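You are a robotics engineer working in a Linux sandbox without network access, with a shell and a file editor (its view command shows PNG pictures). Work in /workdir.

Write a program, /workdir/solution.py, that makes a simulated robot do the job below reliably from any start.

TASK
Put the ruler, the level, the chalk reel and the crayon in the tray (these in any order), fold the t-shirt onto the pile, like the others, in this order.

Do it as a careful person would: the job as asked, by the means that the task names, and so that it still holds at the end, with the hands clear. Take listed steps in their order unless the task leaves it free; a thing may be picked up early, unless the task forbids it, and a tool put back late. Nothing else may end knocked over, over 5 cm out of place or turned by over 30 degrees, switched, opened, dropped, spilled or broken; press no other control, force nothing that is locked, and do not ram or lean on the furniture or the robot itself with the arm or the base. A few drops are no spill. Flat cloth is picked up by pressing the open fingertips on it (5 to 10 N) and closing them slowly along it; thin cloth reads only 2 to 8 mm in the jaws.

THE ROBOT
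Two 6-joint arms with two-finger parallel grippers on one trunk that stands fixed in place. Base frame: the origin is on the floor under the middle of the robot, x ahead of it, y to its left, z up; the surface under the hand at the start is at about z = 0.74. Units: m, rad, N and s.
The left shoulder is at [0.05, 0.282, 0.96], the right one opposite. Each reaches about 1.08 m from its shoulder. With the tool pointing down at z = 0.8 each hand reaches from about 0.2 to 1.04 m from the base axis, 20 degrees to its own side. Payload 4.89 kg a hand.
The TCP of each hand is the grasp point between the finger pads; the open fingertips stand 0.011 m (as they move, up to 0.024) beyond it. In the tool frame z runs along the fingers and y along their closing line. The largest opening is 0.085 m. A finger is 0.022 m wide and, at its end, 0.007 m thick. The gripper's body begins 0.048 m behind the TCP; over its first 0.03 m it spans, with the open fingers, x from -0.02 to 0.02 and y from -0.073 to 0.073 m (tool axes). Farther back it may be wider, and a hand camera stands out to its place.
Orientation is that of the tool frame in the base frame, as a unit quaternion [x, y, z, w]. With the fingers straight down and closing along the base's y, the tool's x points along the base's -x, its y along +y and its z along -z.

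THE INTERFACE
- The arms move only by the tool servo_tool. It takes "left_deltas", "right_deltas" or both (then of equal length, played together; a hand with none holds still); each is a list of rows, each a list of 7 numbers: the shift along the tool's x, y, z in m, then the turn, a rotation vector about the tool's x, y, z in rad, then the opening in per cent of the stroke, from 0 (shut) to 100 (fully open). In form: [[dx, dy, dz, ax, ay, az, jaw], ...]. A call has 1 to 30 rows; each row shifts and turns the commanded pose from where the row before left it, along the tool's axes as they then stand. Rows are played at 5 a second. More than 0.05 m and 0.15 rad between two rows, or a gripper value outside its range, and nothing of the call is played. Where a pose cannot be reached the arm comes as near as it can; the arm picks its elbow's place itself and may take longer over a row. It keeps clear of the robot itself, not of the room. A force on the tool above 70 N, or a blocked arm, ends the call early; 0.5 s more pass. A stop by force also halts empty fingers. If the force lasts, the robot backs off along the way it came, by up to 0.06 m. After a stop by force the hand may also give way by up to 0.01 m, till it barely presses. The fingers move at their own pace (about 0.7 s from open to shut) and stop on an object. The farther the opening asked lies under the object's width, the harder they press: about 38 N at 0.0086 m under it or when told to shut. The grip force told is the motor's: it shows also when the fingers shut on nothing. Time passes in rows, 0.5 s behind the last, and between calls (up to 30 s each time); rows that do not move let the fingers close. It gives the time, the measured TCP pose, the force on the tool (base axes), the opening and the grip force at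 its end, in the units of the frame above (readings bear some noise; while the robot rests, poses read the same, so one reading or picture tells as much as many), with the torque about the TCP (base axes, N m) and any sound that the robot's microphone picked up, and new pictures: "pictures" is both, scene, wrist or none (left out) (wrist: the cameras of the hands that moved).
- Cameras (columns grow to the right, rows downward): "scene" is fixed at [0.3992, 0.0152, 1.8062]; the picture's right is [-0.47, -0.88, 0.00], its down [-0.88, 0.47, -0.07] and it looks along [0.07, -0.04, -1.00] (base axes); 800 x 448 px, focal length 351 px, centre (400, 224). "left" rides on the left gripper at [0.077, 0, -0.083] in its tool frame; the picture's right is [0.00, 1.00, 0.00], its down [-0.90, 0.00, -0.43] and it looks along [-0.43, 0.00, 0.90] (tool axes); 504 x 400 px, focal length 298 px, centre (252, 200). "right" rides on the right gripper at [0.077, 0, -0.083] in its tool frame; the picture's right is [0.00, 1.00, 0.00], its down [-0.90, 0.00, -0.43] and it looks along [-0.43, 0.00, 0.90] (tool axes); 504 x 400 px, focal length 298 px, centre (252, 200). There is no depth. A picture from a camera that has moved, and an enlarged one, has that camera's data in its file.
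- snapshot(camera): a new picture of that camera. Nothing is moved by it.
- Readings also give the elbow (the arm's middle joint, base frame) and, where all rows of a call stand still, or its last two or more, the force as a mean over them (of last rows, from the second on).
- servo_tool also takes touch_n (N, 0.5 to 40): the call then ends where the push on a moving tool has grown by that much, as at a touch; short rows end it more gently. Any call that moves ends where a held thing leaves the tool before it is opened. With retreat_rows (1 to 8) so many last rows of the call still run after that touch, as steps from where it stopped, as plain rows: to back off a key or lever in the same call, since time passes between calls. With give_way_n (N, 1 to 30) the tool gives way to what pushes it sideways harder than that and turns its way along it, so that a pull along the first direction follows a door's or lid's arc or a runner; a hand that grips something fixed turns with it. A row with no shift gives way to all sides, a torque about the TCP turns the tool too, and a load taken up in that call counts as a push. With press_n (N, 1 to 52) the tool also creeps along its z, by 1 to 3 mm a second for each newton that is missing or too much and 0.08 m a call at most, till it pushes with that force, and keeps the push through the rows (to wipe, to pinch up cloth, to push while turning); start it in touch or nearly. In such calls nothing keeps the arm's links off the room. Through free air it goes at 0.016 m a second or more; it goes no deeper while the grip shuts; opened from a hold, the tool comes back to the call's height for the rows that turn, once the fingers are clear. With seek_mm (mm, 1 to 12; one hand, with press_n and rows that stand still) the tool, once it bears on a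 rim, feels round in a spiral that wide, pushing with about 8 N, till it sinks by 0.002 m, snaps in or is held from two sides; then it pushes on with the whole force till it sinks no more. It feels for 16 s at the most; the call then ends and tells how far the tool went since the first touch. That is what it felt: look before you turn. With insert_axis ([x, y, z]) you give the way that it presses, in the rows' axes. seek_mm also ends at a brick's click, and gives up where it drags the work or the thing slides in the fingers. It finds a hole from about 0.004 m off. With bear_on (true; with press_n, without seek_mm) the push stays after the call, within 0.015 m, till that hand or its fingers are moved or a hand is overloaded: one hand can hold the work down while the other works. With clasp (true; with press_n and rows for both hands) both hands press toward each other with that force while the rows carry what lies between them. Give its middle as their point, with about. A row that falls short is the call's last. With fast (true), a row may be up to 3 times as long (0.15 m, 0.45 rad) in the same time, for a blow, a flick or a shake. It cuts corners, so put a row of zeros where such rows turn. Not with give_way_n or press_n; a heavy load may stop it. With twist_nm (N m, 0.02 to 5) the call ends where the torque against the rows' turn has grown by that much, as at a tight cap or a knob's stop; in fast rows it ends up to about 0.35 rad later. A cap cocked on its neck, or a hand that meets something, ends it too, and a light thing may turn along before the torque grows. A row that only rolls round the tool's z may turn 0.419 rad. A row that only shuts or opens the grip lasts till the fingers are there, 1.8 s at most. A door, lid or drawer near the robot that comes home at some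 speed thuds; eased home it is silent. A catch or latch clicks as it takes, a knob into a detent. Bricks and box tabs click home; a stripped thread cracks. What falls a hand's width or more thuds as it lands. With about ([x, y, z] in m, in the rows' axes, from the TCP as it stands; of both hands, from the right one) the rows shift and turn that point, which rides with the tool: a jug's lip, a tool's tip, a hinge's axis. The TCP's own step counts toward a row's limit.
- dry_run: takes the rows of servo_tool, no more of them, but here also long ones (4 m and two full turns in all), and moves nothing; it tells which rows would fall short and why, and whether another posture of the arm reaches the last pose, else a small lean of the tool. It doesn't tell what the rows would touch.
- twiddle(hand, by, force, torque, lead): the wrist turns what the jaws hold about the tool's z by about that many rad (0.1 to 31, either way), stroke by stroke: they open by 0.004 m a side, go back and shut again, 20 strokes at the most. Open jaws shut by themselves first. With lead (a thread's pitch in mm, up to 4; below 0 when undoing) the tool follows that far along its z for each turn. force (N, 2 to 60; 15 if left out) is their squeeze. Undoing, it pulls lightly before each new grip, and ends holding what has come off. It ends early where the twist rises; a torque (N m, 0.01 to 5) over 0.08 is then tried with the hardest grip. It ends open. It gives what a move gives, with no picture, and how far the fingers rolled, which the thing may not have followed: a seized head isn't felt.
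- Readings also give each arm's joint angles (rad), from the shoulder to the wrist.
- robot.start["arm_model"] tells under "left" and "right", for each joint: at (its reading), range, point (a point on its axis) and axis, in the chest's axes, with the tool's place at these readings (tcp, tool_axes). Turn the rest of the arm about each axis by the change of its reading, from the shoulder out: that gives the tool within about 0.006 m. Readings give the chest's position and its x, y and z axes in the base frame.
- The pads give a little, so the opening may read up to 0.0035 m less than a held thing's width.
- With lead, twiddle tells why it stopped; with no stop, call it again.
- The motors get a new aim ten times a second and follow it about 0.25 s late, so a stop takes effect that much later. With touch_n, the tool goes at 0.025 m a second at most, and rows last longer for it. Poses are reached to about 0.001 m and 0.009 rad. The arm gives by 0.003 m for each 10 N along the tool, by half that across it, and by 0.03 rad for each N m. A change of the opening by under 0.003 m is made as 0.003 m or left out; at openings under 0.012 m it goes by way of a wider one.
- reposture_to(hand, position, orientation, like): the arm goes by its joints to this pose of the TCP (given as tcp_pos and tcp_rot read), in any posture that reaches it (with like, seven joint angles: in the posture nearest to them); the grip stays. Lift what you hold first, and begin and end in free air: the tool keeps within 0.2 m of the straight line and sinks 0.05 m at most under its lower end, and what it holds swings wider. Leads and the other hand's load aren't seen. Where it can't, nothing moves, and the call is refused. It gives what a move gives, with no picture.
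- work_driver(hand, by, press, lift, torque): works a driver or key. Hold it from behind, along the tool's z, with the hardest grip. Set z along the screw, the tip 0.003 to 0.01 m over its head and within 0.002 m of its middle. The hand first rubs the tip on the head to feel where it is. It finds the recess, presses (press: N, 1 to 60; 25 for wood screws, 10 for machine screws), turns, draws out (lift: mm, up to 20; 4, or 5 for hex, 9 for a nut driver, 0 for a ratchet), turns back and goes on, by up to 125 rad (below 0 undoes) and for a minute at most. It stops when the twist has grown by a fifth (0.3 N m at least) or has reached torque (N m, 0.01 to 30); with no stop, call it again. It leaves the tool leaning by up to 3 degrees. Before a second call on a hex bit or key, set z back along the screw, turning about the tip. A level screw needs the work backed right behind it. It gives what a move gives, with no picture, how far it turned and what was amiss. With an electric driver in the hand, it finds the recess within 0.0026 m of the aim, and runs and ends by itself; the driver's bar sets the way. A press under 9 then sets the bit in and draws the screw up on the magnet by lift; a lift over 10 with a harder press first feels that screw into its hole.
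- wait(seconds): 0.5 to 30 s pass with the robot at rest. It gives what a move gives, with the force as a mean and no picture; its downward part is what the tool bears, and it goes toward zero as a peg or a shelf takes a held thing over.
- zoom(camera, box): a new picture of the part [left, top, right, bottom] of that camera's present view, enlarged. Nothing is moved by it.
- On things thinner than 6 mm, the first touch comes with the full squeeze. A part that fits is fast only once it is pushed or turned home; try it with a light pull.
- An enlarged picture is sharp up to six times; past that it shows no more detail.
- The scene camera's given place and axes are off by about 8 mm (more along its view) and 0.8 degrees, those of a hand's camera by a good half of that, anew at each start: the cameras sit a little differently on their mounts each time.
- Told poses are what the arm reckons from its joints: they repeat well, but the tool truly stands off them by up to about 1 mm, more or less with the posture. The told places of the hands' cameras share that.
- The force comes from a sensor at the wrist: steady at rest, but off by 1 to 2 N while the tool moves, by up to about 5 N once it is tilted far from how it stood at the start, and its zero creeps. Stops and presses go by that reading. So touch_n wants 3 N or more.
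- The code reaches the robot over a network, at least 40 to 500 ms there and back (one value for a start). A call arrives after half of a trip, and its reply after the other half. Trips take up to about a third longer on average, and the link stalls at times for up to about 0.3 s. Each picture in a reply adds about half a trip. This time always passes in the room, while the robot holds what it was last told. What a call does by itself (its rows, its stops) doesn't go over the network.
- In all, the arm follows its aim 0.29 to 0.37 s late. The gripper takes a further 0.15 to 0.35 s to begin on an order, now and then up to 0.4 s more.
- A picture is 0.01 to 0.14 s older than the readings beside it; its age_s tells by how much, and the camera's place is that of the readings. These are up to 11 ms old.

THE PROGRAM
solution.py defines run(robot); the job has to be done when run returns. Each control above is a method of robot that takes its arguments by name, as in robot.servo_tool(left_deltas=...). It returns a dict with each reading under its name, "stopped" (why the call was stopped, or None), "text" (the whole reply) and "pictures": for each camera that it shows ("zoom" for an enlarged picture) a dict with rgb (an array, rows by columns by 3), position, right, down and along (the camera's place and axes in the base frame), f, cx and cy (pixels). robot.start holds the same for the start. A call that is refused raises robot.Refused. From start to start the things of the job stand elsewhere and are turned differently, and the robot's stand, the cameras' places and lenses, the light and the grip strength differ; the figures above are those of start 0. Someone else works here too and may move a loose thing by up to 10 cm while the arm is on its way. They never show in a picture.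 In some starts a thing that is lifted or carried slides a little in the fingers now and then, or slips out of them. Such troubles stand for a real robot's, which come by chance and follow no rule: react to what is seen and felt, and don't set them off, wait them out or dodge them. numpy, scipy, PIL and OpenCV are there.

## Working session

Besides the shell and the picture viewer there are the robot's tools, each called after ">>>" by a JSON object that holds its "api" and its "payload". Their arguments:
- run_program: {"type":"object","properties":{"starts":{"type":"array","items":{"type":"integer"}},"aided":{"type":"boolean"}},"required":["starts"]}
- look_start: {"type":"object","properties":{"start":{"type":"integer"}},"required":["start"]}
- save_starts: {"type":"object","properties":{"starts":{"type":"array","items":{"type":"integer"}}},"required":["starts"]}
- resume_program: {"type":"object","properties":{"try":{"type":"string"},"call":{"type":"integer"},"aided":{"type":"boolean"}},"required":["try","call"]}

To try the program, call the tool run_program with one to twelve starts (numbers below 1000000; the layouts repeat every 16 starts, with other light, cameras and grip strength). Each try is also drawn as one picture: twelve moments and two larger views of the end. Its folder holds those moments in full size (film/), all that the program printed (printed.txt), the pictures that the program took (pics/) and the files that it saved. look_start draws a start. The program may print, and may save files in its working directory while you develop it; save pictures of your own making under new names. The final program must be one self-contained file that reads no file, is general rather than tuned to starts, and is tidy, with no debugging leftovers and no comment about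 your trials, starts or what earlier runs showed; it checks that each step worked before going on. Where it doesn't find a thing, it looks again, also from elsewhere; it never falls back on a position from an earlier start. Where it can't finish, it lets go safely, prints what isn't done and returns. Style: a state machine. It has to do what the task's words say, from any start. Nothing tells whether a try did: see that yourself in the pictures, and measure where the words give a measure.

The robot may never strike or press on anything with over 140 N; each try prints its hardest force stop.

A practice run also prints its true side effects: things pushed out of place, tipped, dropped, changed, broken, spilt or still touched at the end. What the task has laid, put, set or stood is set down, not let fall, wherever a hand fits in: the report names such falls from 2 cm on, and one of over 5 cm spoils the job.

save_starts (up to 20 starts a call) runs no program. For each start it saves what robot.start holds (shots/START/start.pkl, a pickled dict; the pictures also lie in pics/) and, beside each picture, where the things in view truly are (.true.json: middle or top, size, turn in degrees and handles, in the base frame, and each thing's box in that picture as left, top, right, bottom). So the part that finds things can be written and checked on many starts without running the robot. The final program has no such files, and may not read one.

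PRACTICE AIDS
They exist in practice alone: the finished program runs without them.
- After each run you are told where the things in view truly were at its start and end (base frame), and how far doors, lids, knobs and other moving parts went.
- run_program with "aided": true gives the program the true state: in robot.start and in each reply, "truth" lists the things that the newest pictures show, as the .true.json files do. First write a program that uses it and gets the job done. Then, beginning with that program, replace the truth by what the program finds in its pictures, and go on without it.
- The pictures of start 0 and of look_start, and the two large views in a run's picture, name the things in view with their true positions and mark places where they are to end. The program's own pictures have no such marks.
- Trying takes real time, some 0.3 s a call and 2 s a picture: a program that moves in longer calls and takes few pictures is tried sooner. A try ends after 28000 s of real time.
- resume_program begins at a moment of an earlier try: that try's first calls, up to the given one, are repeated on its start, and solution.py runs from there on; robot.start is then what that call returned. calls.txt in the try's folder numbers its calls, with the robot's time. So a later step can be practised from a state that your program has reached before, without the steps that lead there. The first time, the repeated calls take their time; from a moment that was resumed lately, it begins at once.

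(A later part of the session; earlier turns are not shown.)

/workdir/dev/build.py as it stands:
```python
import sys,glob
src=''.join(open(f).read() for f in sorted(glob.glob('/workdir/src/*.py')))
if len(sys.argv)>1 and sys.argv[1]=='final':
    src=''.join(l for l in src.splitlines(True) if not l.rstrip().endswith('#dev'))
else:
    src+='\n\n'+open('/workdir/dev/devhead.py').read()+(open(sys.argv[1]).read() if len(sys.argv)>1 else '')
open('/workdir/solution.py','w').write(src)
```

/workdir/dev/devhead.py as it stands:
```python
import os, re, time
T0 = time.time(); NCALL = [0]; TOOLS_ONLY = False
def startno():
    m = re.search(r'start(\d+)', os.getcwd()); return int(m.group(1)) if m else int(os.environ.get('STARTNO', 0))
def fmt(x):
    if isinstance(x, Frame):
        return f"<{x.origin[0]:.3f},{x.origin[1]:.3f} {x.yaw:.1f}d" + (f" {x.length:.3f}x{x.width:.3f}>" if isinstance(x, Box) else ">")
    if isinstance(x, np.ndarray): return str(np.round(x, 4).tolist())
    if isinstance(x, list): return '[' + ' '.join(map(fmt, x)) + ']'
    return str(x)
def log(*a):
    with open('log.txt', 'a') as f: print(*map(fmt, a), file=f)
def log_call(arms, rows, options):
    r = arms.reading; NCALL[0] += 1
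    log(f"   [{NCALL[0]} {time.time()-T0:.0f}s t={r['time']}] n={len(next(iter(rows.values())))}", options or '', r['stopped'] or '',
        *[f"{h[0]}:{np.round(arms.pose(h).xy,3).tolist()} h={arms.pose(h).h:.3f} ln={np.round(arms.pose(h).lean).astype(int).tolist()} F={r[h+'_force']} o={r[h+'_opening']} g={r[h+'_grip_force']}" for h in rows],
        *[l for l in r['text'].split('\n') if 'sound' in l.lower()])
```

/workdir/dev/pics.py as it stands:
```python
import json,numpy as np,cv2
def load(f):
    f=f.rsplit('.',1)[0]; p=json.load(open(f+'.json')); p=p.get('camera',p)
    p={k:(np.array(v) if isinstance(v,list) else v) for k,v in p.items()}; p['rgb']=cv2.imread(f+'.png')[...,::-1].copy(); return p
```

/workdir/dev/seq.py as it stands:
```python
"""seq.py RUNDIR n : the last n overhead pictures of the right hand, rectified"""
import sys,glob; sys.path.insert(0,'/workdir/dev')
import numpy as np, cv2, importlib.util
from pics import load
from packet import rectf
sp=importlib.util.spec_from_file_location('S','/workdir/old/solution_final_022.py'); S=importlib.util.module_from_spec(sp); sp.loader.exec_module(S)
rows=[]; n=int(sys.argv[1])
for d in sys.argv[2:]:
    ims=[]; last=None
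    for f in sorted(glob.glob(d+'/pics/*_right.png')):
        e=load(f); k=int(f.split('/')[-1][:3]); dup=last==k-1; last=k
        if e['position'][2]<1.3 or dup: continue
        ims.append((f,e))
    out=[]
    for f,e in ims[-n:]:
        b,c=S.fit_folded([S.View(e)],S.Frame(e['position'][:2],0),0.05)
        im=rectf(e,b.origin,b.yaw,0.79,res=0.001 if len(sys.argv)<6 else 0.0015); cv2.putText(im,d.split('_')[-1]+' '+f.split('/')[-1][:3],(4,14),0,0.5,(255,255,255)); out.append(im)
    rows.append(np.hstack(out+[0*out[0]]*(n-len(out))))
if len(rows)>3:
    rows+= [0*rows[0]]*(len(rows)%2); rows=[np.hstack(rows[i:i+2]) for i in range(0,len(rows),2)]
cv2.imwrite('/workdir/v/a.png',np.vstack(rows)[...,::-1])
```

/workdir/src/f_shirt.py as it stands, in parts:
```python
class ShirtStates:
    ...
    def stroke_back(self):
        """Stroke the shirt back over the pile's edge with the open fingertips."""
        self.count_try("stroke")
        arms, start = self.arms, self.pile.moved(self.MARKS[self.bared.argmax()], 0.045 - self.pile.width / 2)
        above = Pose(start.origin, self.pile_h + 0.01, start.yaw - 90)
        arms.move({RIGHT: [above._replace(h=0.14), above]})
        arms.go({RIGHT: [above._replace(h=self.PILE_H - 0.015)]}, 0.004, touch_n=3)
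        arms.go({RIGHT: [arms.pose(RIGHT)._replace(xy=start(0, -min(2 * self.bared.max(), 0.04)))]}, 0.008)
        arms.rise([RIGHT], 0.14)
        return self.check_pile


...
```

```bash
cd /workdir && python3 dev/seq.py 3 runs/037_start7772; cat runs/037_start7772/printed.txt; cat dev/v_7772.py
```

```text
check_pile None
stroke_back [0.018 0.008 0.004]
check_pile [0.018 0.008 0.004]
None [ 0.004 -0.004 -0.006]
[]
[{'name': 'blue t-shirt', 'centre': [0.37, -0.657, 0.791], 'corners': [[0.207, -0.533, 0.8], [0.205, -0.775, 0.788], [0.532, -0.801, 0.788], [0.542, -0.524, 0.793]], 'top_z': 0.819, 'own_corners': [[0.518, -0.618, 0.781], [0.501, -0.695, 0.781], [0.434, -0.629, 0.8], [0.419, -0.706, 0.78]], 'lies_open': 0.29, 'neck': [0.551, -0.666, 0.781]}]
ST={'pr': {'pattern': [[-0.000342589191859588, -0.000342589191859588, -0.000342589191859588, -0.000342589191859588, -0.000342589191859588, -0.000342589191859588, -0.000342589191859588, -0.000342589191859588, -0.000342589191859588, -0.000342589191859588, -0.000342589191859588, -0.000342589191859588, -0.000342589191859588, -0.000342589191859588, -0.00034258916275575757, -0.0003425890754442662, -0.00034258858067914844, -0.00034258674713782966, -0.00034258197410963476, -0.0003425728646107018, -0.00034256046637892723, -0.0003425493778195232, -0.0003425439354032278, -0.0003425430622883141, -0.00034254067577421665, -0.0003425338363740593, -0.00034252749173901975, -0.0003425281902309507, -0.00034253468038514256, -0.0003425397153478116, -0.00034254041383974254, -0.0003425402392167598, -0.0003425420436542481, -0.0003425452159717679, -0.0003425483009777963, -0.0003425496688578278, -0.0003425469039939344, -0.0003425386967137456, -0.00034252842306159437, -0.00034252216573804617, -0.0003425224276725203, -0.00034252789919264615, -0.00034253631019964814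, -0.00034254384809173644, -0.0003425441973377019, -0.00034253322519361973, -0.00034251445322297513, -0.00034249958116561174, -0.00034250030876137316, -0.0003425185859669, -0.0003425448958296329, -0.000342567334882915, -0.0003425806062296033, -0.0003425862523727119, -0.0003425867762416601, -0.00034258203231729567, -0.0003425692848395556, -0.00034254847560077906, -0.00034252714249305427, -0.00034251532633788884, -0.00034251544275321066, -0.0003425221948418766, -0.0003425299655646086, -0.0003425361355766654, -0.00034254061756655574, -0.0003425441973377019, -0.00034254728234373033, -0.00034254873753525317, -0.0003425446921028197, -0.00034252871409989893, -0.00034249768941663206, -0.00034246029099449515, -0.00034243406844325364, -0.000342427782015875, -0.00034243351547047496, -0.00034244073322042823, -0.00034244899870827794, -0.00034246203722432256, -0.00034248054726049304, -0.00034250327735207975, -0.00034252714249305427, -0.000342545477906242, -0.00034255156060680747, -0.0003425448085181415, -0.0003425304021220654, -0.00034251436591148376, -0.00034250420867465436, -0.0003425083705224097, -0.0003425275790505111, -0.00034255243372172117, -0.0003425723116379231, -0.0003425833710934967, -0.0003425877366680652, -0.0003425889299251139, -0.00034258916275575757, -0.000342589191859588, -0.000342589191859588], [-0.000342589191859588, -0.000342589191859588, -0.000342589191859588, -0.000342589191859588, -0.000342589191859588, -0.000342589191859588, -0.000342589191859588, -0.000342589191859588, -0.000342589191859588, -0.000342589191859588, -0.000342589191859588, -0.000342589191859588, -0.000342589191859588, -0.00034258916275575757, -0.0003425889299251139, -0.00034258730011060834, -0.00034257941297255456, -0.00034255284117534757, -0.0003424895985517651, -0.0003423802845645696, -0.00034224381670355797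, -0.0003421275760047138, -0.0003420703287702054, -0.00034205790143460035, -0.0003420341236051172, -0.0003419710847083479, -0.0003419127606321126, -0.00034191805752925575, -0.0003419716376811266, -0.00034200382651761174, -0.000341991544701159, -0.00034197550849057734, -0.0003419871791265905, -0.0003420195425860584, -0.0003420548455324024, -0.0003420769644435495, -0.0003420649154577404, -0.00034200664958916605, -0.00034192774910479784, -0.0003418754495214671, -0.00034187003620900214, -0.00034190519363619387, -0.00034197032800875604, -0.0003420344437472522, -0.00034203921677544713, -0.0003419456188566983, -0.0003417871776036918, -0.000341666309395805, -0.0003416832478251308, -0.0003418562700971961, -0.0003421081928536296, -0.00034233456244692206, -0.0003424803144298494, -0.00034254821366630495, -0.0003425567992962897, -0.0003425031900405884, -0.0003423629095777869, -0.00034213962499052286, -0.0003419104032218456, -0.0003417734114918858, -0.00034175298060290515, -0.0003418012347538024, -0.000341865757945925, -0.00034192189923487604, -0.00034196695196442306, -0.00034200638765469193, -0.00034204230178147554, -0.00034206442069262266, -0.00034203968243673444, -0.0003419152635615319, -0.0003416684048715979, -0.0003413719532545656, -0.0003411647630855441, -0.0003411133075132966, -0.0003411512589082122, -0.00034119613701477647, -0.00034124861122108996, -0.00034134299494326115, -0.0003414899401832372, -0.00034168417914770544, -0.00034189948928542435, -0.00034206785494461656, -0.00034211704041808844, -0.0003420421271584928, -0.00034190277801826596, -0.00034176348708570004, -0.0003416864783503115, -0.0003417368570808321, -0.00034192437306046486, -0.00034217388019897044, -0.00034238724038004875, -0.00034251523902639747, -0.0003425694885663688, -0.00034258546656928957, -0.00034258869709447026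, -0.0003425891336519271, -0.000342589191859588], [-0.000342589191859588, -0.000342589191859588, -0.000342589191859588, -0.000342589191859588, -0.000342589191859588, -0.000342589191859588, -0.000342589191859588, -0.000342589191859588, -0.000342589191859588, -0.000342589191859588, -0.000342589191859588, -0.000342589191859588, -0.000342589191859588, -0.0003425889590289444, -0.0003425867180339992, -0.00034257161314599216, -0.0003425013564992696, -0.00034227524884045124, -0.0003417625848669559, -0.0003409271885175258, -0.00033994315890595317, -0.00033913858351297677, -0.0003387406177353114, -0.00033863881253637373, -0.00033848077873699367, -0.0003380898851901293, -0.0003377291723154485, -0.0003377539978828281, -0.0003380496636964381, -0.00033816575887613, -0.00033797870855778456, -0.00033779366640374064, -0.00033783738035708666, -0.0003380561538506299, -0.0003383165749255568, -0.0003385098825674504, -0.000338513869792223, -0.0003382554859854281, -0.0003378601395525038, -0.00033756790799088776, -0.0003374867083039135, -0.0003376150853000581, -0.00033794468617998064, -0.0003383115981705487, -0.0003383495786692947, -0.00033781412639655173, -0.0003369172045495361, -0.00033626382355578244, -0.0003364277945365757, -0.0003375275118742138, -0.0003391454229131341, -0.00034066790249198675, -0.00034171517472714186, -0.00034223898546770215, -0.0003423158486839384, -0.0003419193089939654, -0.00034090655390173197, -0.00033933224040083587, -0.0003377172688487917, -0.0003367008757777512, -0.0003364481090102345, -0.00033666513627395034, -0.0003370243066456169, -0.0003373674408067018, -0.000337668985594064, -0.00033795152558013797, -0.0003382193099241704, -0.0003384083975106478, -0.0003383285365998745, -0.0003376917156856507, -0.0003363923460710794, -0.00033483875449746847, -0.00033375967177562416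, -0.0003334778593853116, -0.0003336250956635922, -0.0003337749803904444, -0.0003339592076372355, -0.00033439244725741446, -0.00033516433904878795, -0.00033627881202846766, -0.00033758566132746637, -0.0003386246971786022, -0.0003388896002434194, -0.000338349724188447, -0.00033744709799066186, -0.00033663478097878397, -0.00033625587821006775, -0.0003366408927831799, -0.00033786636777222157, -0.00033953943056985736, -0.0003410467179492116, -0.00034200132358819246, -0.0003424261522013694, -0.00034255714854225516, -0.0003425848262850195, -0.00034258878440596163, -0.00034258916275575757], [-0.000342589191859588, -0.000342589191859588, -0.000342589191859588, -0.000342589191859588, -0.000342589191859588, -0.000342589191859588, -0.000342589191859588, -0.000342589191859588, -0.000342589191859588, -0.000342589191859588, -0.000342589191859588, -0.000342589191859588, -0.00034258910454809666, -0.00034258762025274336, -0.0003425731265451759, -0.00034247830626554787, -0.00034205373958684504, -0.0003407401964068413, -0.00033789422013796866, -0.0003334962821099907, -0.00032859575003385544, -0.00032475797343067825, -0.0003228647110518068, -0.00032232649391517043, -0.00032162514980882406, -0.0003199998172931373, -0.00031850585946813226, -0.00031858199508860707, -0.0003196811303496361, -0.0003198625927325338, -0.0003186820831615478, -0.0003176000900566578, -0.0003176762256771326, -0.00031864995253272355, -0.00031988206319510937, -0.00032088879379443824, -0.0003211903967894614, -0.0003204888489563018, -0.0003191859577782452, -0.0003180878411512822, -0.0003175776218995452, -0.00031778725679032505, -0.00031888819648884237, -0.00032030188594944775, -0.0003204898675903678, -0.0003184278029948473, -0.0003150108677800745, -0.0003126497322227806, -0.00031357177067548037, -0.0003183291992172599, -0.00032545599970035255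, -0.00033252689172513783, -0.0003377390094101429, -0.00034052712726406753, -0.0003409849596209824, -0.00033894908847287297, -0.00033390827593393624, -0.00032632870716042817, -0.00031865740311332047, -0.0003136975865345448, -0.0003121438203379512, -0.0003127366362605244, -0.0003140785847790539, -0.00031548633705824614, -0.0003168199909850955, -0.0003181316133122891, -0.0003194079326931387, -0.0003203810774721205, -0.0003203155065421015, -0.0003181565261911601, -0.0003135944134555757, -0.0003081685572396964, -0.0003044291806872934, -0.00030339256045408547, -0.0003036856069229543, -0.0003038438444491476, -0.0003040989104192704, -0.00030534944380633533, -0.0003080570313613862, -0.000312374671921134, -0.0003177249454893172, -0.00032204529270529747, -0.00032300446764566004, -0.0003204718523193151, -0.0003165590460412204, -0.0003133558784611523, -0.00031214518821798265, -0.00031405987101607025, -0.00031953290454111993, -0.00032723351614549756, -0.00033453627838753164, -0.0003394033119548112, -0.00034167125704698265, -0.0003424014139454812, -0.0003425624454393983, -0.0003425866598263383, -0.0003425890754442662], [-0.000342589191859588, -0.000342589191859588, -0.000342589191859588, -0.000342589191859588, -0.000342589191859588, -0.000342589191859588, -0.000342589191859588, -0.000342589191859588, -0.000342589191859588, -0.000342589191859588, -0.000342589191859588, -0.000342589191859588, -0.0003425888135097921, -0.0003425817412789911, -0.0003425154718570411, -0.0003420980938244611, -0.0003402979637030512, -0.0003349438775330782, -0.0003238514473196119, -0.0003075889253523201, -0.0002904785214923322, -0.0002777160261757672, -0.00027150256210006773, -0.0002696224255487323, -0.00026755419094115496, -0.00026305470964871347, -0.0002589397772680968, -0.0002591019438114017, -0.0002618676226120442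, -0.000261706329183653, -0.00025753810768947005, -0.0002538369153626263, -0.00025380298029631376, -0.00025663519045338035, -0.0002603738394100219, -0.0002636088465806097, -0.00026507573784328997, -0.0002639623999129981, -0.0002611152012832463, -0.0002583373279776424, -0.0002565427275840193, -0.00025640326202847064, -0.0002588507195468992, -0.0002625137858558446, -0.00026310214889235795, -0.0002577638952061534, -0.0002490091137588024, -0.00024329534790012985, -0.00024651866988278925, -0.000260550354141742, -0.00028221559477970004, -0.00030513989622704685, -0.00032340065808966756, -0.00033388243173249066, -0.0003357678069733083, -0.0003283399564679712, -0.0003107278316747397, -0.00028551818104460835, -0.00026078682276420295, -0.00024475573445670307, -0.00023910657910164446, -0.00024000142002478242, -0.0002433670306345448, -0.000247217423748225, -0.0002510837803129107, -0.00025501541676931083, -0.0002589074138086289, -0.0002620141895022243, -0.00026242417516186833, -0.0002575370599515736, -0.0002467830781824887, -0.00023406917171087116, -0.000225383962970227, -0.00022281648125499487, -0.00022291905770543963, -0.00022232452465686947, -0.00022189677110873163, -0.00022413759143091738, -0.00023053240147419274, -0.00024183036293834448, -0.0002565466274973005, -0.0002685965446289629, -0.0002709502587094903, -0.0002632262767292559, -0.00025194260524585843, -0.0002434083289699629, -0.00024090756778605282, -0.000247187475906685, -0.0002640136517584324, -0.00028860659222118556, -0.00031322313589043915, -0.00033051089849323034, -0.00033896404784172773, -0.0003418145061004907, -0.0003424735041335225, -0.00034257760853506625, -0.00034258863888680935], [-0.000342589191859588, -0.000342589191859588, -0.000342589191859588, -0.000342589191859588, -0.000342589191859588, -0.000342589191859588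, -0.000342589191859588, -0.000342589191859588, -0.000342589191859588, -0.000342589191859588, -0.000342589191859588, -0.000342589191859588, -0.0003425877948757261, -0.00034256355138495564, -0.00034234620397910476, -0.00034102704375982285, -0.000335544376866892, -0.00031986666726879776, -0.0002888074959628284, -0.0002456407237332314, -0.0002029137685894966, -0.0001728150964481756, -0.00015854925732128322, -0.00015411349886562675, -0.00015006391913630068, -0.00014183585881255567, -0.0001343638577964157, -0.00013462813512887806, -0.00013934219896327704, -0.0001381549664074555, -0.0001292822416871786, -0.00012151127884862944, -0.00012108414375688881, -0.00012643217633012682, -0.0001337063149549067, -0.00014022778486832976, -0.0001437725150026381, -0.0001428751420462504, -0.00013871651026420295, -0.00013400270836427808, -0.00013020180631428957, -0.00012896096450276673, -0.00013260911509860307, -0.00013895839219912887, -0.0001401301851728931, -0.00013089242565911263, -0.00011588106281124055, -0.00010666462185326964, -0.00011392672604415566, -0.00014228897634893656, -0.00018822758283931762, -0.00024095810658764094, -0.0002869432501029223, -0.00031546037644147873, -0.0003210033755749464, -0.00030123008764348924, -0.0002569645002949983, -0.0001978892250917852, -0.0001430030824849382, -0.00010824462515302002, -9.530397073831409e-05, -9.572887211106718e-05, -0.00010136335913557559, -0.000108326792542357, -0.00011562606960069388, -0.00012321799295023084, -0.00013081706129014492, -0.00013705638411920518, -0.00013861572369933128, -0.0001311841915594414, -0.00011411528248572722, -9.405811579199508e-05, -8.04811279522255e-05, -7.620642281835899e-05, -7.542259118054062e-05, -7.292199006769806e-05, -7.058869960019365e-05, -7.30198880773969e-05, -8.324782538693398e-05, -0.00010315532563254237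, -0.00013021020276937634, -0.0001526388368802145, -0.0001565738784847781, -0.00014124975132290274, -0.0001197031742776744, -0.00010439388279337436, -0.00010114761971635744, -0.00011500743858050555, -0.0001511757873231545, -0.0002067448222078383, -0.0002658034791238606, -0.0003096818982157856, -0.00033227805397473276, -0.0003402851871214807, -0.0003422291483730078, -0.000342551211360842, -0.0003425871254876256], [-0.000342589191859588, -0.000342589191859588, -0.000342589191859588, -0.000342589191859588, -0.000342589191859588, -0.000342589191859588, -0.000342589191859588, -0.000342589191859588, -0.000342589191859588, -0.000342589191859588, -0.000342589191859588, -0.0003425891336519271, -0.00034258514642715454, -0.00034252271871082485, -0.0003419884014874697, -0.0003388775803614408, -0.00032646171166561544, -0.00029240< truncated 306238 characters >142456, -0.00027898498228751123, -0.000310101400827989, -0.00032907899003475904, -0.0003383967559784651, -0.00034188988502137363, -0.00034286724985577166, -0.00034307214082218707, -0.0003431050281506032, -0.0003431088989600539, -0.00034310921910218894, -0.0003431092482060194, -0.0003431092482060194], [-0.0003431092482060194, -0.0003431092482060194, -0.0003431092482060194, -0.0003431092482060194, -0.0003431092482060194, -0.0003431092482060194, -0.0003431092482060194, -0.0003431092482060194, -0.0003431092482060194, -0.0003431092482060194, -0.0003431092482060194, -0.0003431092482060194, -0.0003431092482060194, -0.0003431092482060194, -0.0003431092482060194, -0.0003431092482060194, -0.0003431092482060194, -0.00034310921910218894, -0.00034310875344090164, -0.00034310336923226714, -0.00034305971348658204, -0.0003428021154832095, -0.00034164797398261726, -0.00033775155316106975, -0.0003278203948866576, -0.00030835127108730376, -0.00027797065558843315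, -0.00023964550928212702, -0.00020180092542432249, -0.00017400941578671336, -0.00015898926358204335, -0.00015229357813950628, -0.00014884807751514018, -0.00014629893121309578, -0.00014413069584406912, -0.00014224716869648546, -0.00014036401989869773, -0.00013820941967424005, -0.00013579940423369408, -0.0001333021355094388, -0.00013089213462080806, -0.00012873750529251993, -0.00012685438559856266, -0.00012497120769694448, -0.0001228166074724868, -0.00012040656292811036, -0.00011790931603172794, -0.00011549929331522435, -0.00011334470036672428, -0.00011146156612085178, -0.00010957841732306406, -0.00010742333688540384, -0.00010500849020900205, -0.00010247707541566342, -9.991651313612238e-05, -9.735187632031739e-05, -9.479132859269157e-05, -9.226072870660573e-05, -8.986758621176705e-05, -8.792449079919606e-05, -8.742725913180038e-05, -9.156385203823447e-05, -0.0001066483382601291, -0.0001365882926620543, -0.00017375624156557024, -0.0002032368502113968, -0.00021824793657287955, -0.00022315839305520058, -0.00022418514708988369, -0.00022428500233218074, -0.0002241070760646835, -0.00022350660583470017, -0.00022222391271498054, -0.00022026388614904135, -0.00021794905478600413, -0.00021588234812952578, -0.00021558479056693614, -0.0002203750191256404, -0.00023397160111926496, -0.0002563800953794271, -0.00028251492767594755, -0.00030603716732002795, -0.0003232957678847015, -0.0003339878749102354, -0.00033962324960157275, -0.0003420572029426694, -0.00034286826848983765, -0.00034306818270124495, -0.00034310403862036765, -0.00034310881164856255, -0.00034310921910218894, -0.0003431092482060194, -0.0003431092482060194, -0.0003431092482060194], [-0.0003431092482060194, -0.0003431092482060194, -0.0003431092482060194, -0.0003431092482060194, -0.0003431092482060194, -0.0003431092482060194,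 -0.0003431092482060194, -0.0003431092482060194, -0.0003431092482060194, -0.0003431092482060194, -0.0003431092482060194, -0.0003431092482060194, -0.0003431092482060194, -0.0003431092482060194, -0.0003431092482060194, -0.0003431092482060194, -0.0003431092482060194, -0.0003431092482060194, -0.0003431091899983585, -0.0003431085788179189, -0.0003431021759752184, -0.0003430571232456714, -0.0003428216732572764, -0.0003419147105887532, -0.00033930267090909183, -0.0003334975044708699, -0.000323198561090976, -0.00030868969042785466, -0.00029322985210455954, -0.00028133162413723767, -0.0002746718528214842, -0.00027156551368534565, -0.00026986849843524396, -0.00026857032207772136, -0.00026745814830064774, -0.00026649117353372276, -0.0002655243151821196, -0.0002644181367941201, -0.0002631807583384216, -0.0002618986472953111, -0.00026066129794344306, -0.00025955509045161307, -0.0002585882321000099, -0.0002576214028522372, -0.0002565151662565768, -0.00025527781690470874, -0.00025399570586159825, -0.0002527583565097302, -0.00025165214901790023, -0.00025068531977012753, -0.00024971849052235484, -0.00024861202109605074, -0.0002473721979185939, -0.000246072537265718, -0.00024475788814015687, -0.0002434411580907181, -0.00024212650896515697, -0.00024082728486973792, -0.00023959859390743077, -0.00023860097280703485, -0.0002383456885581836, -0.00024046949693001807, -0.0002482141135260463, -0.00026358579634688795, -0.0002826684503816068, -0.0002978043048642576, -0.00030551126110367477, -0.0003080323804169893, -0.0003085595089942217, -0.00030861078994348645, -0.00030851943301968277, -0.0003082111361436546, -0.00030755260377191007, -0.0003065456112381071, -0.000305348978145048, -0.00030422568670473993, -0.00030376468203030527, -0.00030520770815201104, -0.00030988987418822944, -0.0003176485770381987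, -0.0003263864782638848, -0.0003337359521538019, -0.000338612386258319, -0.00034126400714740157, -0.0003424761525820941, -0.0003429364296607673, -0.0003430736833252013, -0.0003431039513088763, -0.0003431086952332407, -0.00034310921910218894, -0.0003431092482060194, -0.0003431092482060194, -0.0003431092482060194, -0.0003431092482060194], [-0.0003431092482060194, -0.0003431092482060194, -0.0003431092482060194, -0.0003431092482060194, -0.0003431092482060194, -0.0003431092482060194, -0.0003431092482060194, -0.0003431092482060194, -0.0003431092482060194, -0.0003431092482060194, -0.0003431092482060194, -0.0003431092482060194, -0.0003431092482060194, -0.0003431092482060194, -0.0003431092482060194, -0.0003431092482060194, -0.0003431092482060194, -0.0003431092482060194, -0.0003431092482060194, -0.0003431091899983585, -0.0003431084915064275, -0.00034310261253267527, -0.0003430671349633485, -0.00034291361225768924, -0.00034241811954416335, -0.0003411746583878994, -0.0003386924508959055, -0.00033486163010820746, -0.0003305391292087734, -0.0003270980960223824, -0.00032512182951904833, -0.00032416818430647254, -0.0003236246411688626, -0.0003231994924135506, -0.000322833628160879, -0.00032251529046334326, -0.0003221970109734684, -0.00032183286384679377, -0.0003214255266357213, -0.0003210034628864378, -0.00032059612567536533, -0.0003202319785486907, -0.00031991369905881584, -0.00031959544867277145, -0.00031923127244226635, -0.0003188239352311939, -0.00031840187148191035, -0.00031799456337466836, -0.00031763038714416325, -0.0003173121076542884, -0.00031699382816441357, -0.000316629622830078, -0.00031622147071175277, -0.00031579361530020833, -0.0003153608413413167, -0.00031492739799432456, -0.00031449462403543293, -0.0003140669141430408, -0.00031366245821118355, -0.00031333405058830976,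 -0.0003132499987259507, -0.0003139491309411824, -0.00031649862648919225, -0.0003215588803868741, -0.00032784073846414685, -0.0003328233724460006, -0.00033536041155457497, -0.00033619036548770964, -0.00033636391162872314, -0.00033638079185038805, -0.0003363506984896958, -0.00033624921343289316, -0.00033603241899982095, -0.00033570078085176647, -0.00033530514338053763, -0.00033492225338704884, -0.00033470577909611166, -0.00033496873220428824, -0.0003360372793395072, -0.000337842182489112, -0.0003398268308956176, -0.00034140850766561925, -0.0003423738235142082, -0.0003428416675888002, -0.00034302775748074055, -0.0003430892538744956, -0.00034310552291572094, -0.00034310875344090164, -0.0003431091899983585, -0.0003431092482060194, -0.0003431092482060194, -0.0003431092482060194, -0.0003431092482060194, -0.0003431092482060194], [-0.0003431092482060194, -0.0003431092482060194, -0.0003431092482060194, -0.0003431092482060194, -0.0003431092482060194, -0.0003431092482060194, -0.0003431092482060194, -0.0003431092482060194, -0.0003431092482060194, -0.0003431092482060194, -0.0003431092482060194, -0.0003431092482060194, -0.0003431092482060194, -0.0003431092482060194, -0.0003431092482060194, -0.0003431092482060194, -0.0003431092482060194, -0.0003431092482060194, -0.0003431092482060194, -0.0003431092482060194, -0.0003431091899983585, -0.0003431086370255798, -0.0003431049408391118, -0.0003430867800489068, -0.00034302068524993956, -0.000342833052854985, -0.0003424162568990141, -0.0003417242842260748, -0.00034090998815372586, -0.00034024601336568594, -0.0003398576518520713, -0.00033966562477871776, -0.0003395529056433588, -0.00033946349867619574, -0.000339386286213994, -0.00033931908546946943, -0.0003392519138287753, -0.00033917505061253905, -0.00033908907789736986, -0.0003389999910723418,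 -0.0003389140183571726, -0.0003388371551409364, -0.00033876998350024223, -0.00033870278275571764, -0.0003386259195394814, -0.0003385399468243122, -0.0003384508891031146, -0.00033836488728411496, -0.0003382880531717092, -0.0003382208524271846, -0.00033815368078649044, -0.00033807678846642375, -0.0003379906411282718, -0.0003379003319423646, -0.00033780900412239134, -0.00033771750167943537, -0.0003376261447556317, -0.00033753589377738535, -0.0003374505031388253, -0.00033738117781467736, -0.0003373634535819292, -0.00033751101000234485, -0.0003380491689313203, -0.0003391172213014215, -0.0003404431336093694, -0.0003414948587305844, -0.0003420303692109883, -0.0003422055160626769, -0.00034224215778522193, -0.00034224570845253766, -0.0003422393638174981, -0.00034221794339828193, -0.00034217219217680395, -0.00034210216836072505, -0.000342018436640501, -0.0003419358399696648, -0.00034188138670288026, -0.00034190842416137457, -0.0003420710563659668, -0.00034235409111715853, -0.000342660176102072, -0.0003428932395763695, -0.0003430252836551517, -0.0003430826764088124, -0.00034310235059820116, -0.00034310779301449656, -0.00034310901537537575, -0.00034310921910218894, -0.0003431092482060194, -0.0003431092482060194, -0.0003431092482060194, -0.0003431092482060194, -0.0003431092482060194, -0.0003431092482060194], [-0.0003431092482060194, -0.0003431092482060194, -0.0003431092482060194, -0.0003431092482060194, -0.0003431092482060194, -0.0003431092482060194, -0.0003431092482060194, -0.0003431092482060194, -0.0003431092482060194, -0.0003431092482060194, -0.0003431092482060194, -0.0003431092482060194, -0.0003431092482060194, -0.0003431092482060194, -0.0003431092482060194, -0.0003431092482060194, -0.0003431092482060194, -0.0003431092482060194, -0.0003431092482060194, -0.0003431092482060194, -0.0003431092482060194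, -0.00034310921910218894, -0.0003431089862715453, -0.0003431076183915138, -0.0003431018558330834, -0.0003430828219279647, -0.0003430356446187943, -0.00034295214572921395, -0.0003428504860494286, -0.00034276602673344314, -0.00034271596814505756, -0.0003426907933317125, -0.0003426757175475359, -0.00034266363945789635, -0.0003426531911827624, -0.0003426441107876599, -0.0003426350012887269, -0.00034262461122125387, -0.0003426129696890712, -0.0003426009207032621, -0.0003425892791710794, -0.00034257888910360634, -0.00034256980870850384, -0.0003425606992095709, -0.0003425502800382674, -0.00034253866760991514, -0.0003425265895202756, -0.00034251497709192336, -0.00034250455792061985, -0.00034249547752551734, -0.0003424863680265844, -0.00034247597795911133, -0.0003424643073230982, -0.00034245208371430635, -0.0003424397436901927, -0.00034242734545841813, -0.000342414976330474, -0.00034240278182551265, -0.0003423912276048213, -0.0003423818270675838, -0.00034237944055348635, -0.00034239940578117967, -0.00034247225266881287, -0.000342616782290861, -0.00034279623650945723, -0.00034293855424039066, -0.0003430110518820584, -0.00034303474240005016, -0.0003430396900512278, -0.00034304018481634557, -0.00034303931170143187, -0.00034303643042221665, -0.00034303023130632937, -0.00034302077256143093, -0.00034300939296372235, -0.0003429980715736747, -0.00034298995160497725, -0.0003429911157581955, -0.0003430076758377254, -0.00034303744905628264, -0.00034306899760849774, -0.00034309178590774536, -0.00034310348564758897, -0.0003431078512221575, -0.00034310901537537575, -0.00034310921910218894, -0.0003431092482060194, -0.0003431092482060194, -0.0003431092482060194, -0.0003431092482060194, -0.0003431092482060194, -0.0003431092482060194, -0.0003431092482060194, -0.0003431092482060194], [-0.0003431092482060194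, -0.0003431092482060194, -0.0003431092482060194, -0.0003431092482060194, -0.0003431092482060194, -0.0003431092482060194, -0.0003431092482060194, -0.0003431092482060194, -0.0003431092482060194, -0.0003431092482060194, -0.0003431092482060194, -0.0003431092482060194, -0.0003431092482060194, -0.0003431092482060194, -0.0003431092482060194, -0.0003431092482060194, -0.0003431092482060194, -0.0003431092482060194, -0.0003431092482060194, -0.0003431092482060194, -0.0003431092482060194, -0.0003431092482060194, -0.0003431092482060194, -0.00034310921910218894, -0.00034310901537537575, -0.0003431080258451402, -0.0003431049990467727, -0.00034309906186535954, -0.0003430914366617799, -0.00034308491740375757, -0.000343080930178985, -0.00034307886380702257, -0.0003430775832384825, -0.00034307653550058603, -0.0003430756332818419, -0.00034307484747841954, -0.0003430740616749972, -0.0003430731303524226, -0.0003430721699260175, -0.0003430710930842906, -0.00034307007445022464, -0.00034306920133531094, -0.00034306838642805815, -0.0003430676006246358, -0.00034306669840589166, -0.00034306570887565613, -0.00034306463203392923, -0.0003430636425036937, -0.00034306274028494954, -0.0003430619544815272, -0.0003430611395742744, -0.0003430602664593607, -0.00034305924782529473, -0.0003430582000873983, -0.00034305709414184093, -0.0003430560464039445, -0.0003430549695622176, -0.00034305392182432115, -0.00034305290319025517, -0.0003430520882830024, -0.0003430518845561892, -0.0003430536016821861, -0.0003430599463172257, -0.00034307249006815255, -0.0003430880606174469, -0.00034310040064156055, -0.0003431066870689392, -0.0003431087243370712, -0.00034310916089452803, -0.00034310921910218894, -0.00034310916089452803, -0.0003431088989600539, -0.00034310834598727524, -0.00034310753108002245, -0.0003431065415497869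, -0.0003431055520195514, -0.00034310470800846815, -0.00034310444607399404, -0.00034310505725443363, -0.00034310639603063464, -0.000343107822118327, -0.0003431087243370712, -0.0003431091026868671, -0.00034310921910218894, -0.0003431092482060194, -0.0003431092482060194, -0.0003431092482060194, -0.0003431092482060194, -0.0003431092482060194, -0.0003431092482060194, -0.0003431092482060194, -0.0003431092482060194, -0.0003431092482060194, -0.0003431092482060194]], 'corner': [-0.11999999999999983, -0.10799999999999982]}, 'collar': 0.34600000000000064, 'edge': [-0.13699999999999984, -0.13699999999999984, -0.13699999999999984]}
def run(robot):
    arms = Arms(robot); arms.aim = {h: Pose((0, 0), 0, -90) for h in HANDS}; arms.camera_error[RIGHT] = np.array([-0.00261, 0.00027])
    s = ShirtStates(arms, None)
    def P(d):
        p = Print.__new__(Print); p.pattern, p.corner = np.float32(d["pattern"]), np.array(d["corner"]); return p
    s.print, s.pile_print, s.collar, s.edge, s.pile_h = P(ST["pr"]), P(ST["pp"]), ST["collar"], np.array(ST["edge"]), 0.06
    s.pile, s.pile_home = Box((0.3864, -0.6623), 0.74, 0.357, 0.279), Box((0.3882, -0.66353), 0.74, 0.357, 0.279)
    state = s.return_pile
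    while state:
        state = advance(state, arms); print(state and state.__name__, s.bared)
    print(s.undone())
    print([t for t in robot.snapshot(camera="right")["truth"] if "shirt" in t["name"]])
```

View /workdir/v/a.png

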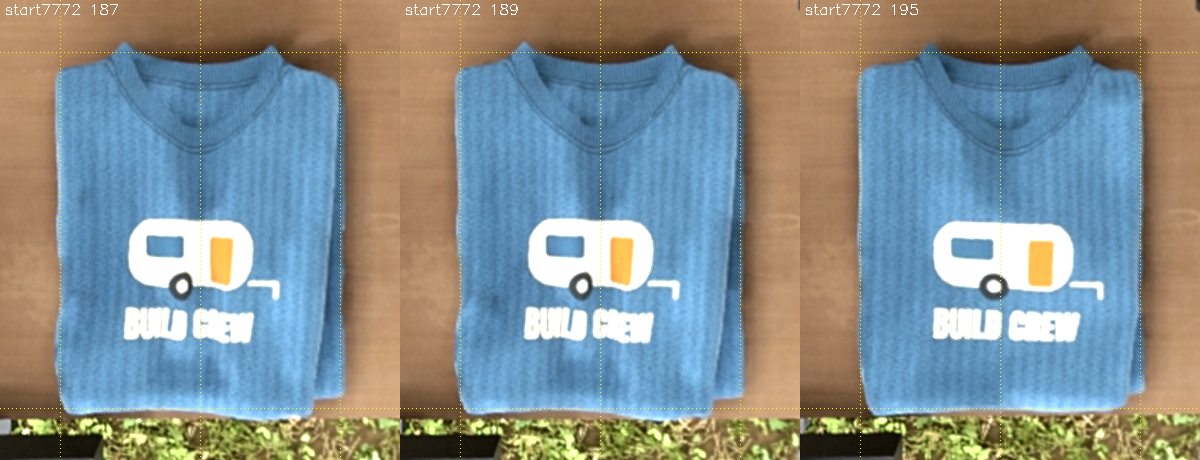

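```bash
cd /workdir && cp src/f_shirt.py /tmp/f_shirt_037.py && sed -i 's/min(2 \* self.bared.max(), 0.04)/min(2.5 * self.bared.max(), 0.045)/' src/f_shirt.py && grep -n "2.5 \* self.bared" src/f_shirt.py && python3 dev/build.py dev/v_7772.py; cat dev/ff.sh; cat dev/verdict.py; cat dev/endcmp.py
```

```text
312:        arms.go({RIGHT: [arms.pose(RIGHT)._replace(xy=start(0, -min(2.5 * self.bared.max(), 0.045)))]}, 0.008)
#!/bin/bash
# ff.sh variant-or-"" starts...
cd /workdir; python3 dev/build.py $1; shift; A=(); B=(); i=0; for s in "$@"; do if ((i++%2)); then B+=($s); else A+=($s); fi; done
python3 dev/fake2.py ${A[@]} > /tmp/f1.txt 2>/tmp/e1.txt & python3 dev/fake2.py ${B[@]} > /tmp/f2.txt 2>/tmp/e2.txt; wait; cat /tmp/f1.txt /tmp/f2.txt | cut -c1-200; tail -q -n 4 /tmp/e1.txt /tmp/e2.txt | cut -c1-200
"""verdict.py RUN : the packet on the pile against the bare pile's outline (final builds, no log)"""
import sys,glob,json; sys.path.insert(0,'/workdir/dev'); sys.path.insert(0,'/workdir')
import numpy as np, cv2
from pics import load
from packet import rectf
import solution as S
ims=[]; bare=[]
num=lambda f:int(f.split('/')[-1][:3])
for d in sorted(glob.glob(f'/workdir/runs/{sys.argv[1]}*'),key=lambda d:int(d.split('start')[-1])):
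    fs=sorted(glob.glob(d+'/pics/*_right.png')); lefts=sorted(glob.glob(d+'/pics/*_left.png'))
    before=[f for f in fs if num(f)<num(lefts[-1])]
    home,a,b=load(before[-3]),load(before[-2]),load(before[-1]); bare.append(before[-2])
    vh,va,vb=S.View(home),S.View(a),S.View(b)
    hp,hc=S.fit_folded([vh],S.Frame(home['position'][:2],0),0.025)
    pr=S.Print(S.Cloth([vh],hp,0.04,(0.3,0.3),hp.origin))
    g=S.Frame(a['position'][:2],0)
    pile,fit=pr.locate(S.Cloth([va],g,0.04,(0.3,0.3),g.origin))
    pk,kc=S.fit_folded([vb],pile,0.05)
    lp,lk=hp.local(hc.points),pile.local(kc.points)
    q=lambda l:(np.percentile(l,0.1,axis=0),np.percentile(l,99.9,axis=0))
    (p0,p1),(k0,k1)=q(lp),q(lk)
    print(d.split('_')[-1].ljust(11),'fit %.2f'%fit,'pile %.3fx%.3f'%(hp.length,hp.width),'stack %.3fx%.3f'%(pk.length,pk.width),
          'beyond pile mm: fold %+3.0f collar %+3.0f right %+3.0f left %+3.0f'%tuple(1000*np.array([p0[0]-k0[0],k1[0]-p1[0],p0[1]-k0[1],k1[1]-p1[1]])),
          'turn %+.1f'%(pk.yaw-pile.yaw))
    im=rectf(b,pile.origin,pile.yaw,0.79); cv2.putText(im,d.split('_')[-1],(4,14),0,0.5,(255,255,255)); ims.append(im)
while len(ims)%4: ims.append(0*ims[0])
cv2.imwrite(f'/workdir/v/a{sys.argv[1]}.png',np.vstack([np.hstack(ims[i:i+4]) for i in range(0,len(ims),4)])[...,::-1])
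import subprocess; subprocess.run(['python3','dev/mont.py',f'v/b{sys.argv[1]}.png','4','300',*bare])
import sys,glob; sys.path.insert(0,'/workdir/dev'); sys.path.insert(0,'/workdir')
import numpy as np, cv2, importlib.util
from pics import load
from packet import rectf
sp=importlib.util.spec_from_file_location('S','/workdir/old/solution_final_022.py'); S=importlib.util.module_from_spec(sp); sp.loader.exec_module(S)
ims=[]
for run in sys.argv[1:]:
  for d in sorted(glob.glob(f'/workdir/runs/{run}*'),key=lambda d:int(d.split('start')[-1])):
    e=load(sorted(glob.glob(d+'/pics/*_right.png'))[-1])
    b,c=S.fit_folded([S.View(e)],S.Frame(e['position'][:2],0),0.05)
    im=rectf(e,b.origin,b.yaw,0.79,res=0.0015 if len(sys.argv)>2 else 0.001); cv2.putText(im,d.split('_')[-1],(4,14),0,0.5,(255,255,255)); ims.append(im)
n=6 if len(sys.argv)>2 else 4
while len(ims)%n: ims.append(0*ims[0])
cv2.imwrite('/workdir/v/a.png',np.vstack([np.hstack(ims[i:i+n]) for i in range(0,len(ims),n)])[...,::-1])
```

>>> {"api": "resume_program", "payload": {"try": "027_start7772", "call": 149, "aided": true}}

```text
start 7772: the program ran to its end; ended at 354 s after 11 calls; force stops 0; side effects: none; picture: runs/038_start7772/film.png
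truly, at the start (base frame, m): ruler middle [0.265, 0.253, 0.748], turned 83.0 degrees; tray top [0.535, 0.246, 0.744], turned 76.0 degrees; level middle [0.36, 0.356, 0.749], turned 93.0 degrees; chalk reel middle [0.346, 0.25, 0.755], turned -171.0 degrees; crayon middle [0.306, 0.151, 0.748], turned -13.0 degrees; blue t-shirt middle [0.585, -0.219, 0.742], its own corners (two of the hem, then the upper outer ends) [[0.205, 0.01, 0.742], [0.231, -0.487, 0.742], [0.786, -0.571, 0.741], [0.748, 0.152, 0.742]], the middle of its top edge [0.898, -0.203, 0.742], 100% lying open; tray middle [0.535, 0.246, 0.76], turned -104.0 degrees
truly, at the end (base frame, m): ruler middle [0.568, 0.239, 0.752], turned 74.0 degrees; tray top [0.538, 0.246, 0.744], turned 76.0 degrees; level middle [0.525, 0.229, 0.753], turned 78.0 degrees; chalk reel middle [0.492, 0.28, 0.759], turned 76.0 degrees; crayon middle [0.607, 0.231, 0.752], turned -104.0 degrees; blue t-shirt middle [0.37, -0.658, 0.791], its own corners (two of the hem, then the upper outer ends) [[0.518, -0.619, 0.781], [0.5, -0.696, 0.781], [0.434, -0.631, 0.8], [0.419, -0.706, 0.78]], the middle of its top edge [0.551, -0.668, 0.781], 28% lying open; tray middle [0.538, 0.246, 0.76], turned -104.0 degrees
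check_pile None
stroke_back [0.02  0.01  0.006]
check_pile [0.02  0.01  0.006]
None [-0.002 -0.008 -0.012]
[]
[{'name': 'blue t-shirt', 'centre': [0.37, -0.658, 0.791], 'corners': [[0.207, -0.536, 0.803], [0.211, -0.782, 0.799], [0.532, -0.802, 0.788], [0.537, -0.522, 0.786]], 'top_z': 0.82, 'own_corners': [[0.518, -0.619, 0.781], [0.5, -0.696, 0.781], [0.434, -0.631, 0.8], [0.419, -0.706, 0.78]], 'lies_open': 0.28, 'neck': [0.551, -0.668, 0.781]}]
```

```bash
cd /workdir && python3 dev/seq.py 3 runs/038_start7772
```

```text
(no output)
```

View /workdir/v/a.png

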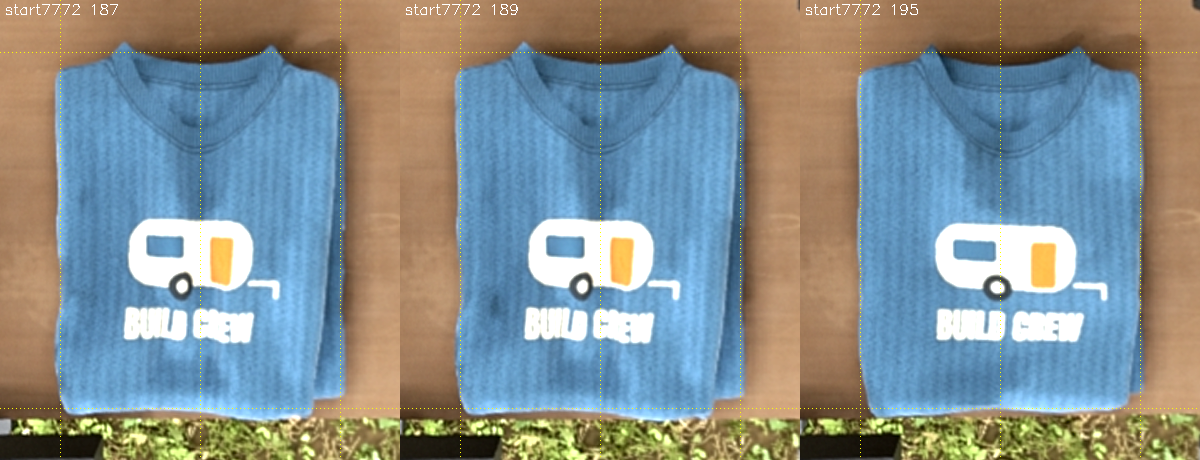

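```bash
cd /workdir && timeout 500 dev/ff.sh "" 0 1 2 3 ; python3 dev/build.py final; md5sum solution.py; wc -l solution.py; awk 'length>120' solution.py; grep -n -i "#dev\|log(\|TOOLS_ONLY\|open(\|truth\|pickle" solution.py; diff old/solution_final_022.py solution.py
```

```text
start 0
Done.
  time 265 calls 108 lean 59 pile off [-0.     0.002] shirt [ 0.007 -0.008] ['table 1.132 0.484 place <0.368,0.234 0.8d>']
start 2
Done.
  time 279 calls 110 lean 40 pile off [-0.     0.002] shirt [ 0.009 -0.009] ['table 0.98 0.484 place <0.330,0.234 0.8d>']
start 1
Done.
  time 271 calls 109 lean 44 pile off [-0.     0.002] shirt [ 0.006 -0.007] ['table 1.028 0.584 place <0.330,0.240 0.9d>']
start 3
Done.
  time 273 calls 108 lean 44 pile off [-0.     0.002] shirt [ 0.007 -0.007] ['table 1.032 0.534 place <0.330,0.240 1.2d>']
41cc383257bb569da9833816bb783cdf  solution.py
964 solution.py
105:    return np.log(rgb[..., ::2] / rgb[..., 1:2])
645a646
>     MARKS = (-0.125, 0.0, 0.11)  # the places along the pile at which its edge is watched
653c654
<         self.tray = self.pile = self.pile_home = self.pile_print = None
---
>         self.tray = self.pile = self.pile_home = self.pile_print = self.edge = self.bared = None
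656c657
<         self.tries = {"half": 0, "sides": 0}
---
>         self.tries = {"half": 0, "sides": 0, "stroke": 0}
742c743,747
<     def slide_pile(self, goal):
---
>     def right_edge(self, view):
>         cloth = Cloth([view], self.pile, self.pile_h, (0.3, 0.3), self.pile.origin)
>         return np.array([cloth.across(u)[0] for u in self.MARKS])
> 
>     def slide_pile(self, goal, tolerance):
752,753c757,758
<             if abs(way) < 0.016:
<                 return view
---
>             if abs(way) < tolerance:
>                 return
850c855,856
<         self.slide_pile(Frame((self.pile.origin[0], self.sleeve_y - self.GAP - self.pile.width / 2), self.pile.yaw))
---
>         beside = self.pile.origin[0], self.sleeve_y - self.GAP - self.pile.width / 2
>         self.slide_pile(Frame(beside, self.pile.yaw), 0.016)
900a907
>         self.edge = self.right_edge(view)
909,910c916,926
<         view = self.slide_pile(self.pile_home)
<         self.pile_away, self.folded = False, self.lies_neatly(view)
---
>         self.slide_pile(self.pile_home, 0.025)
>         self.pile_away = False
>         return self.check_pile
> 
>     def check_pile(self):
>         """See that the shirt has come along.  If it has slid on the pile, the pile's edge shows beside it."""
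>         view = self.see_pile()
>         self.bared = self.edge - self.right_edge(view)
>         if self.bared.max() > 0.011 and self.tries["stroke"] < self.MOST_TRIES:
>             return self.stroke_back
>         self.folded = self.bared.max() < 0.016 and self.lies_neatly(view)
911a928,938
> 
>     def stroke_back(self):
>         """Stroke the shirt back over the pile's edge with the open fingertips."""
>         self.count_try("stroke")
>         arms, start = self.arms, self.pile.moved(self.MARKS[self.bared.argmax()], 0.045 - self.pile.width / 2)
>         above = Pose(start.origin, self.pile_h + 0.01, start.yaw - 90)
>         arms.move({RIGHT: [above._replace(h=0.14), above]})
>         arms.go({RIGHT: [above._replace(h=self.PILE_H - 0.015)]}, 0.004, touch_n=3)
>         arms.go({RIGHT: [arms.pose(RIGHT)._replace(xy=start(0, -min(2.5 * self.bared.max(), 0.045)))]}, 0.008)
>         arms.rise([RIGHT], 0.14)
>         return self.check_pile
```

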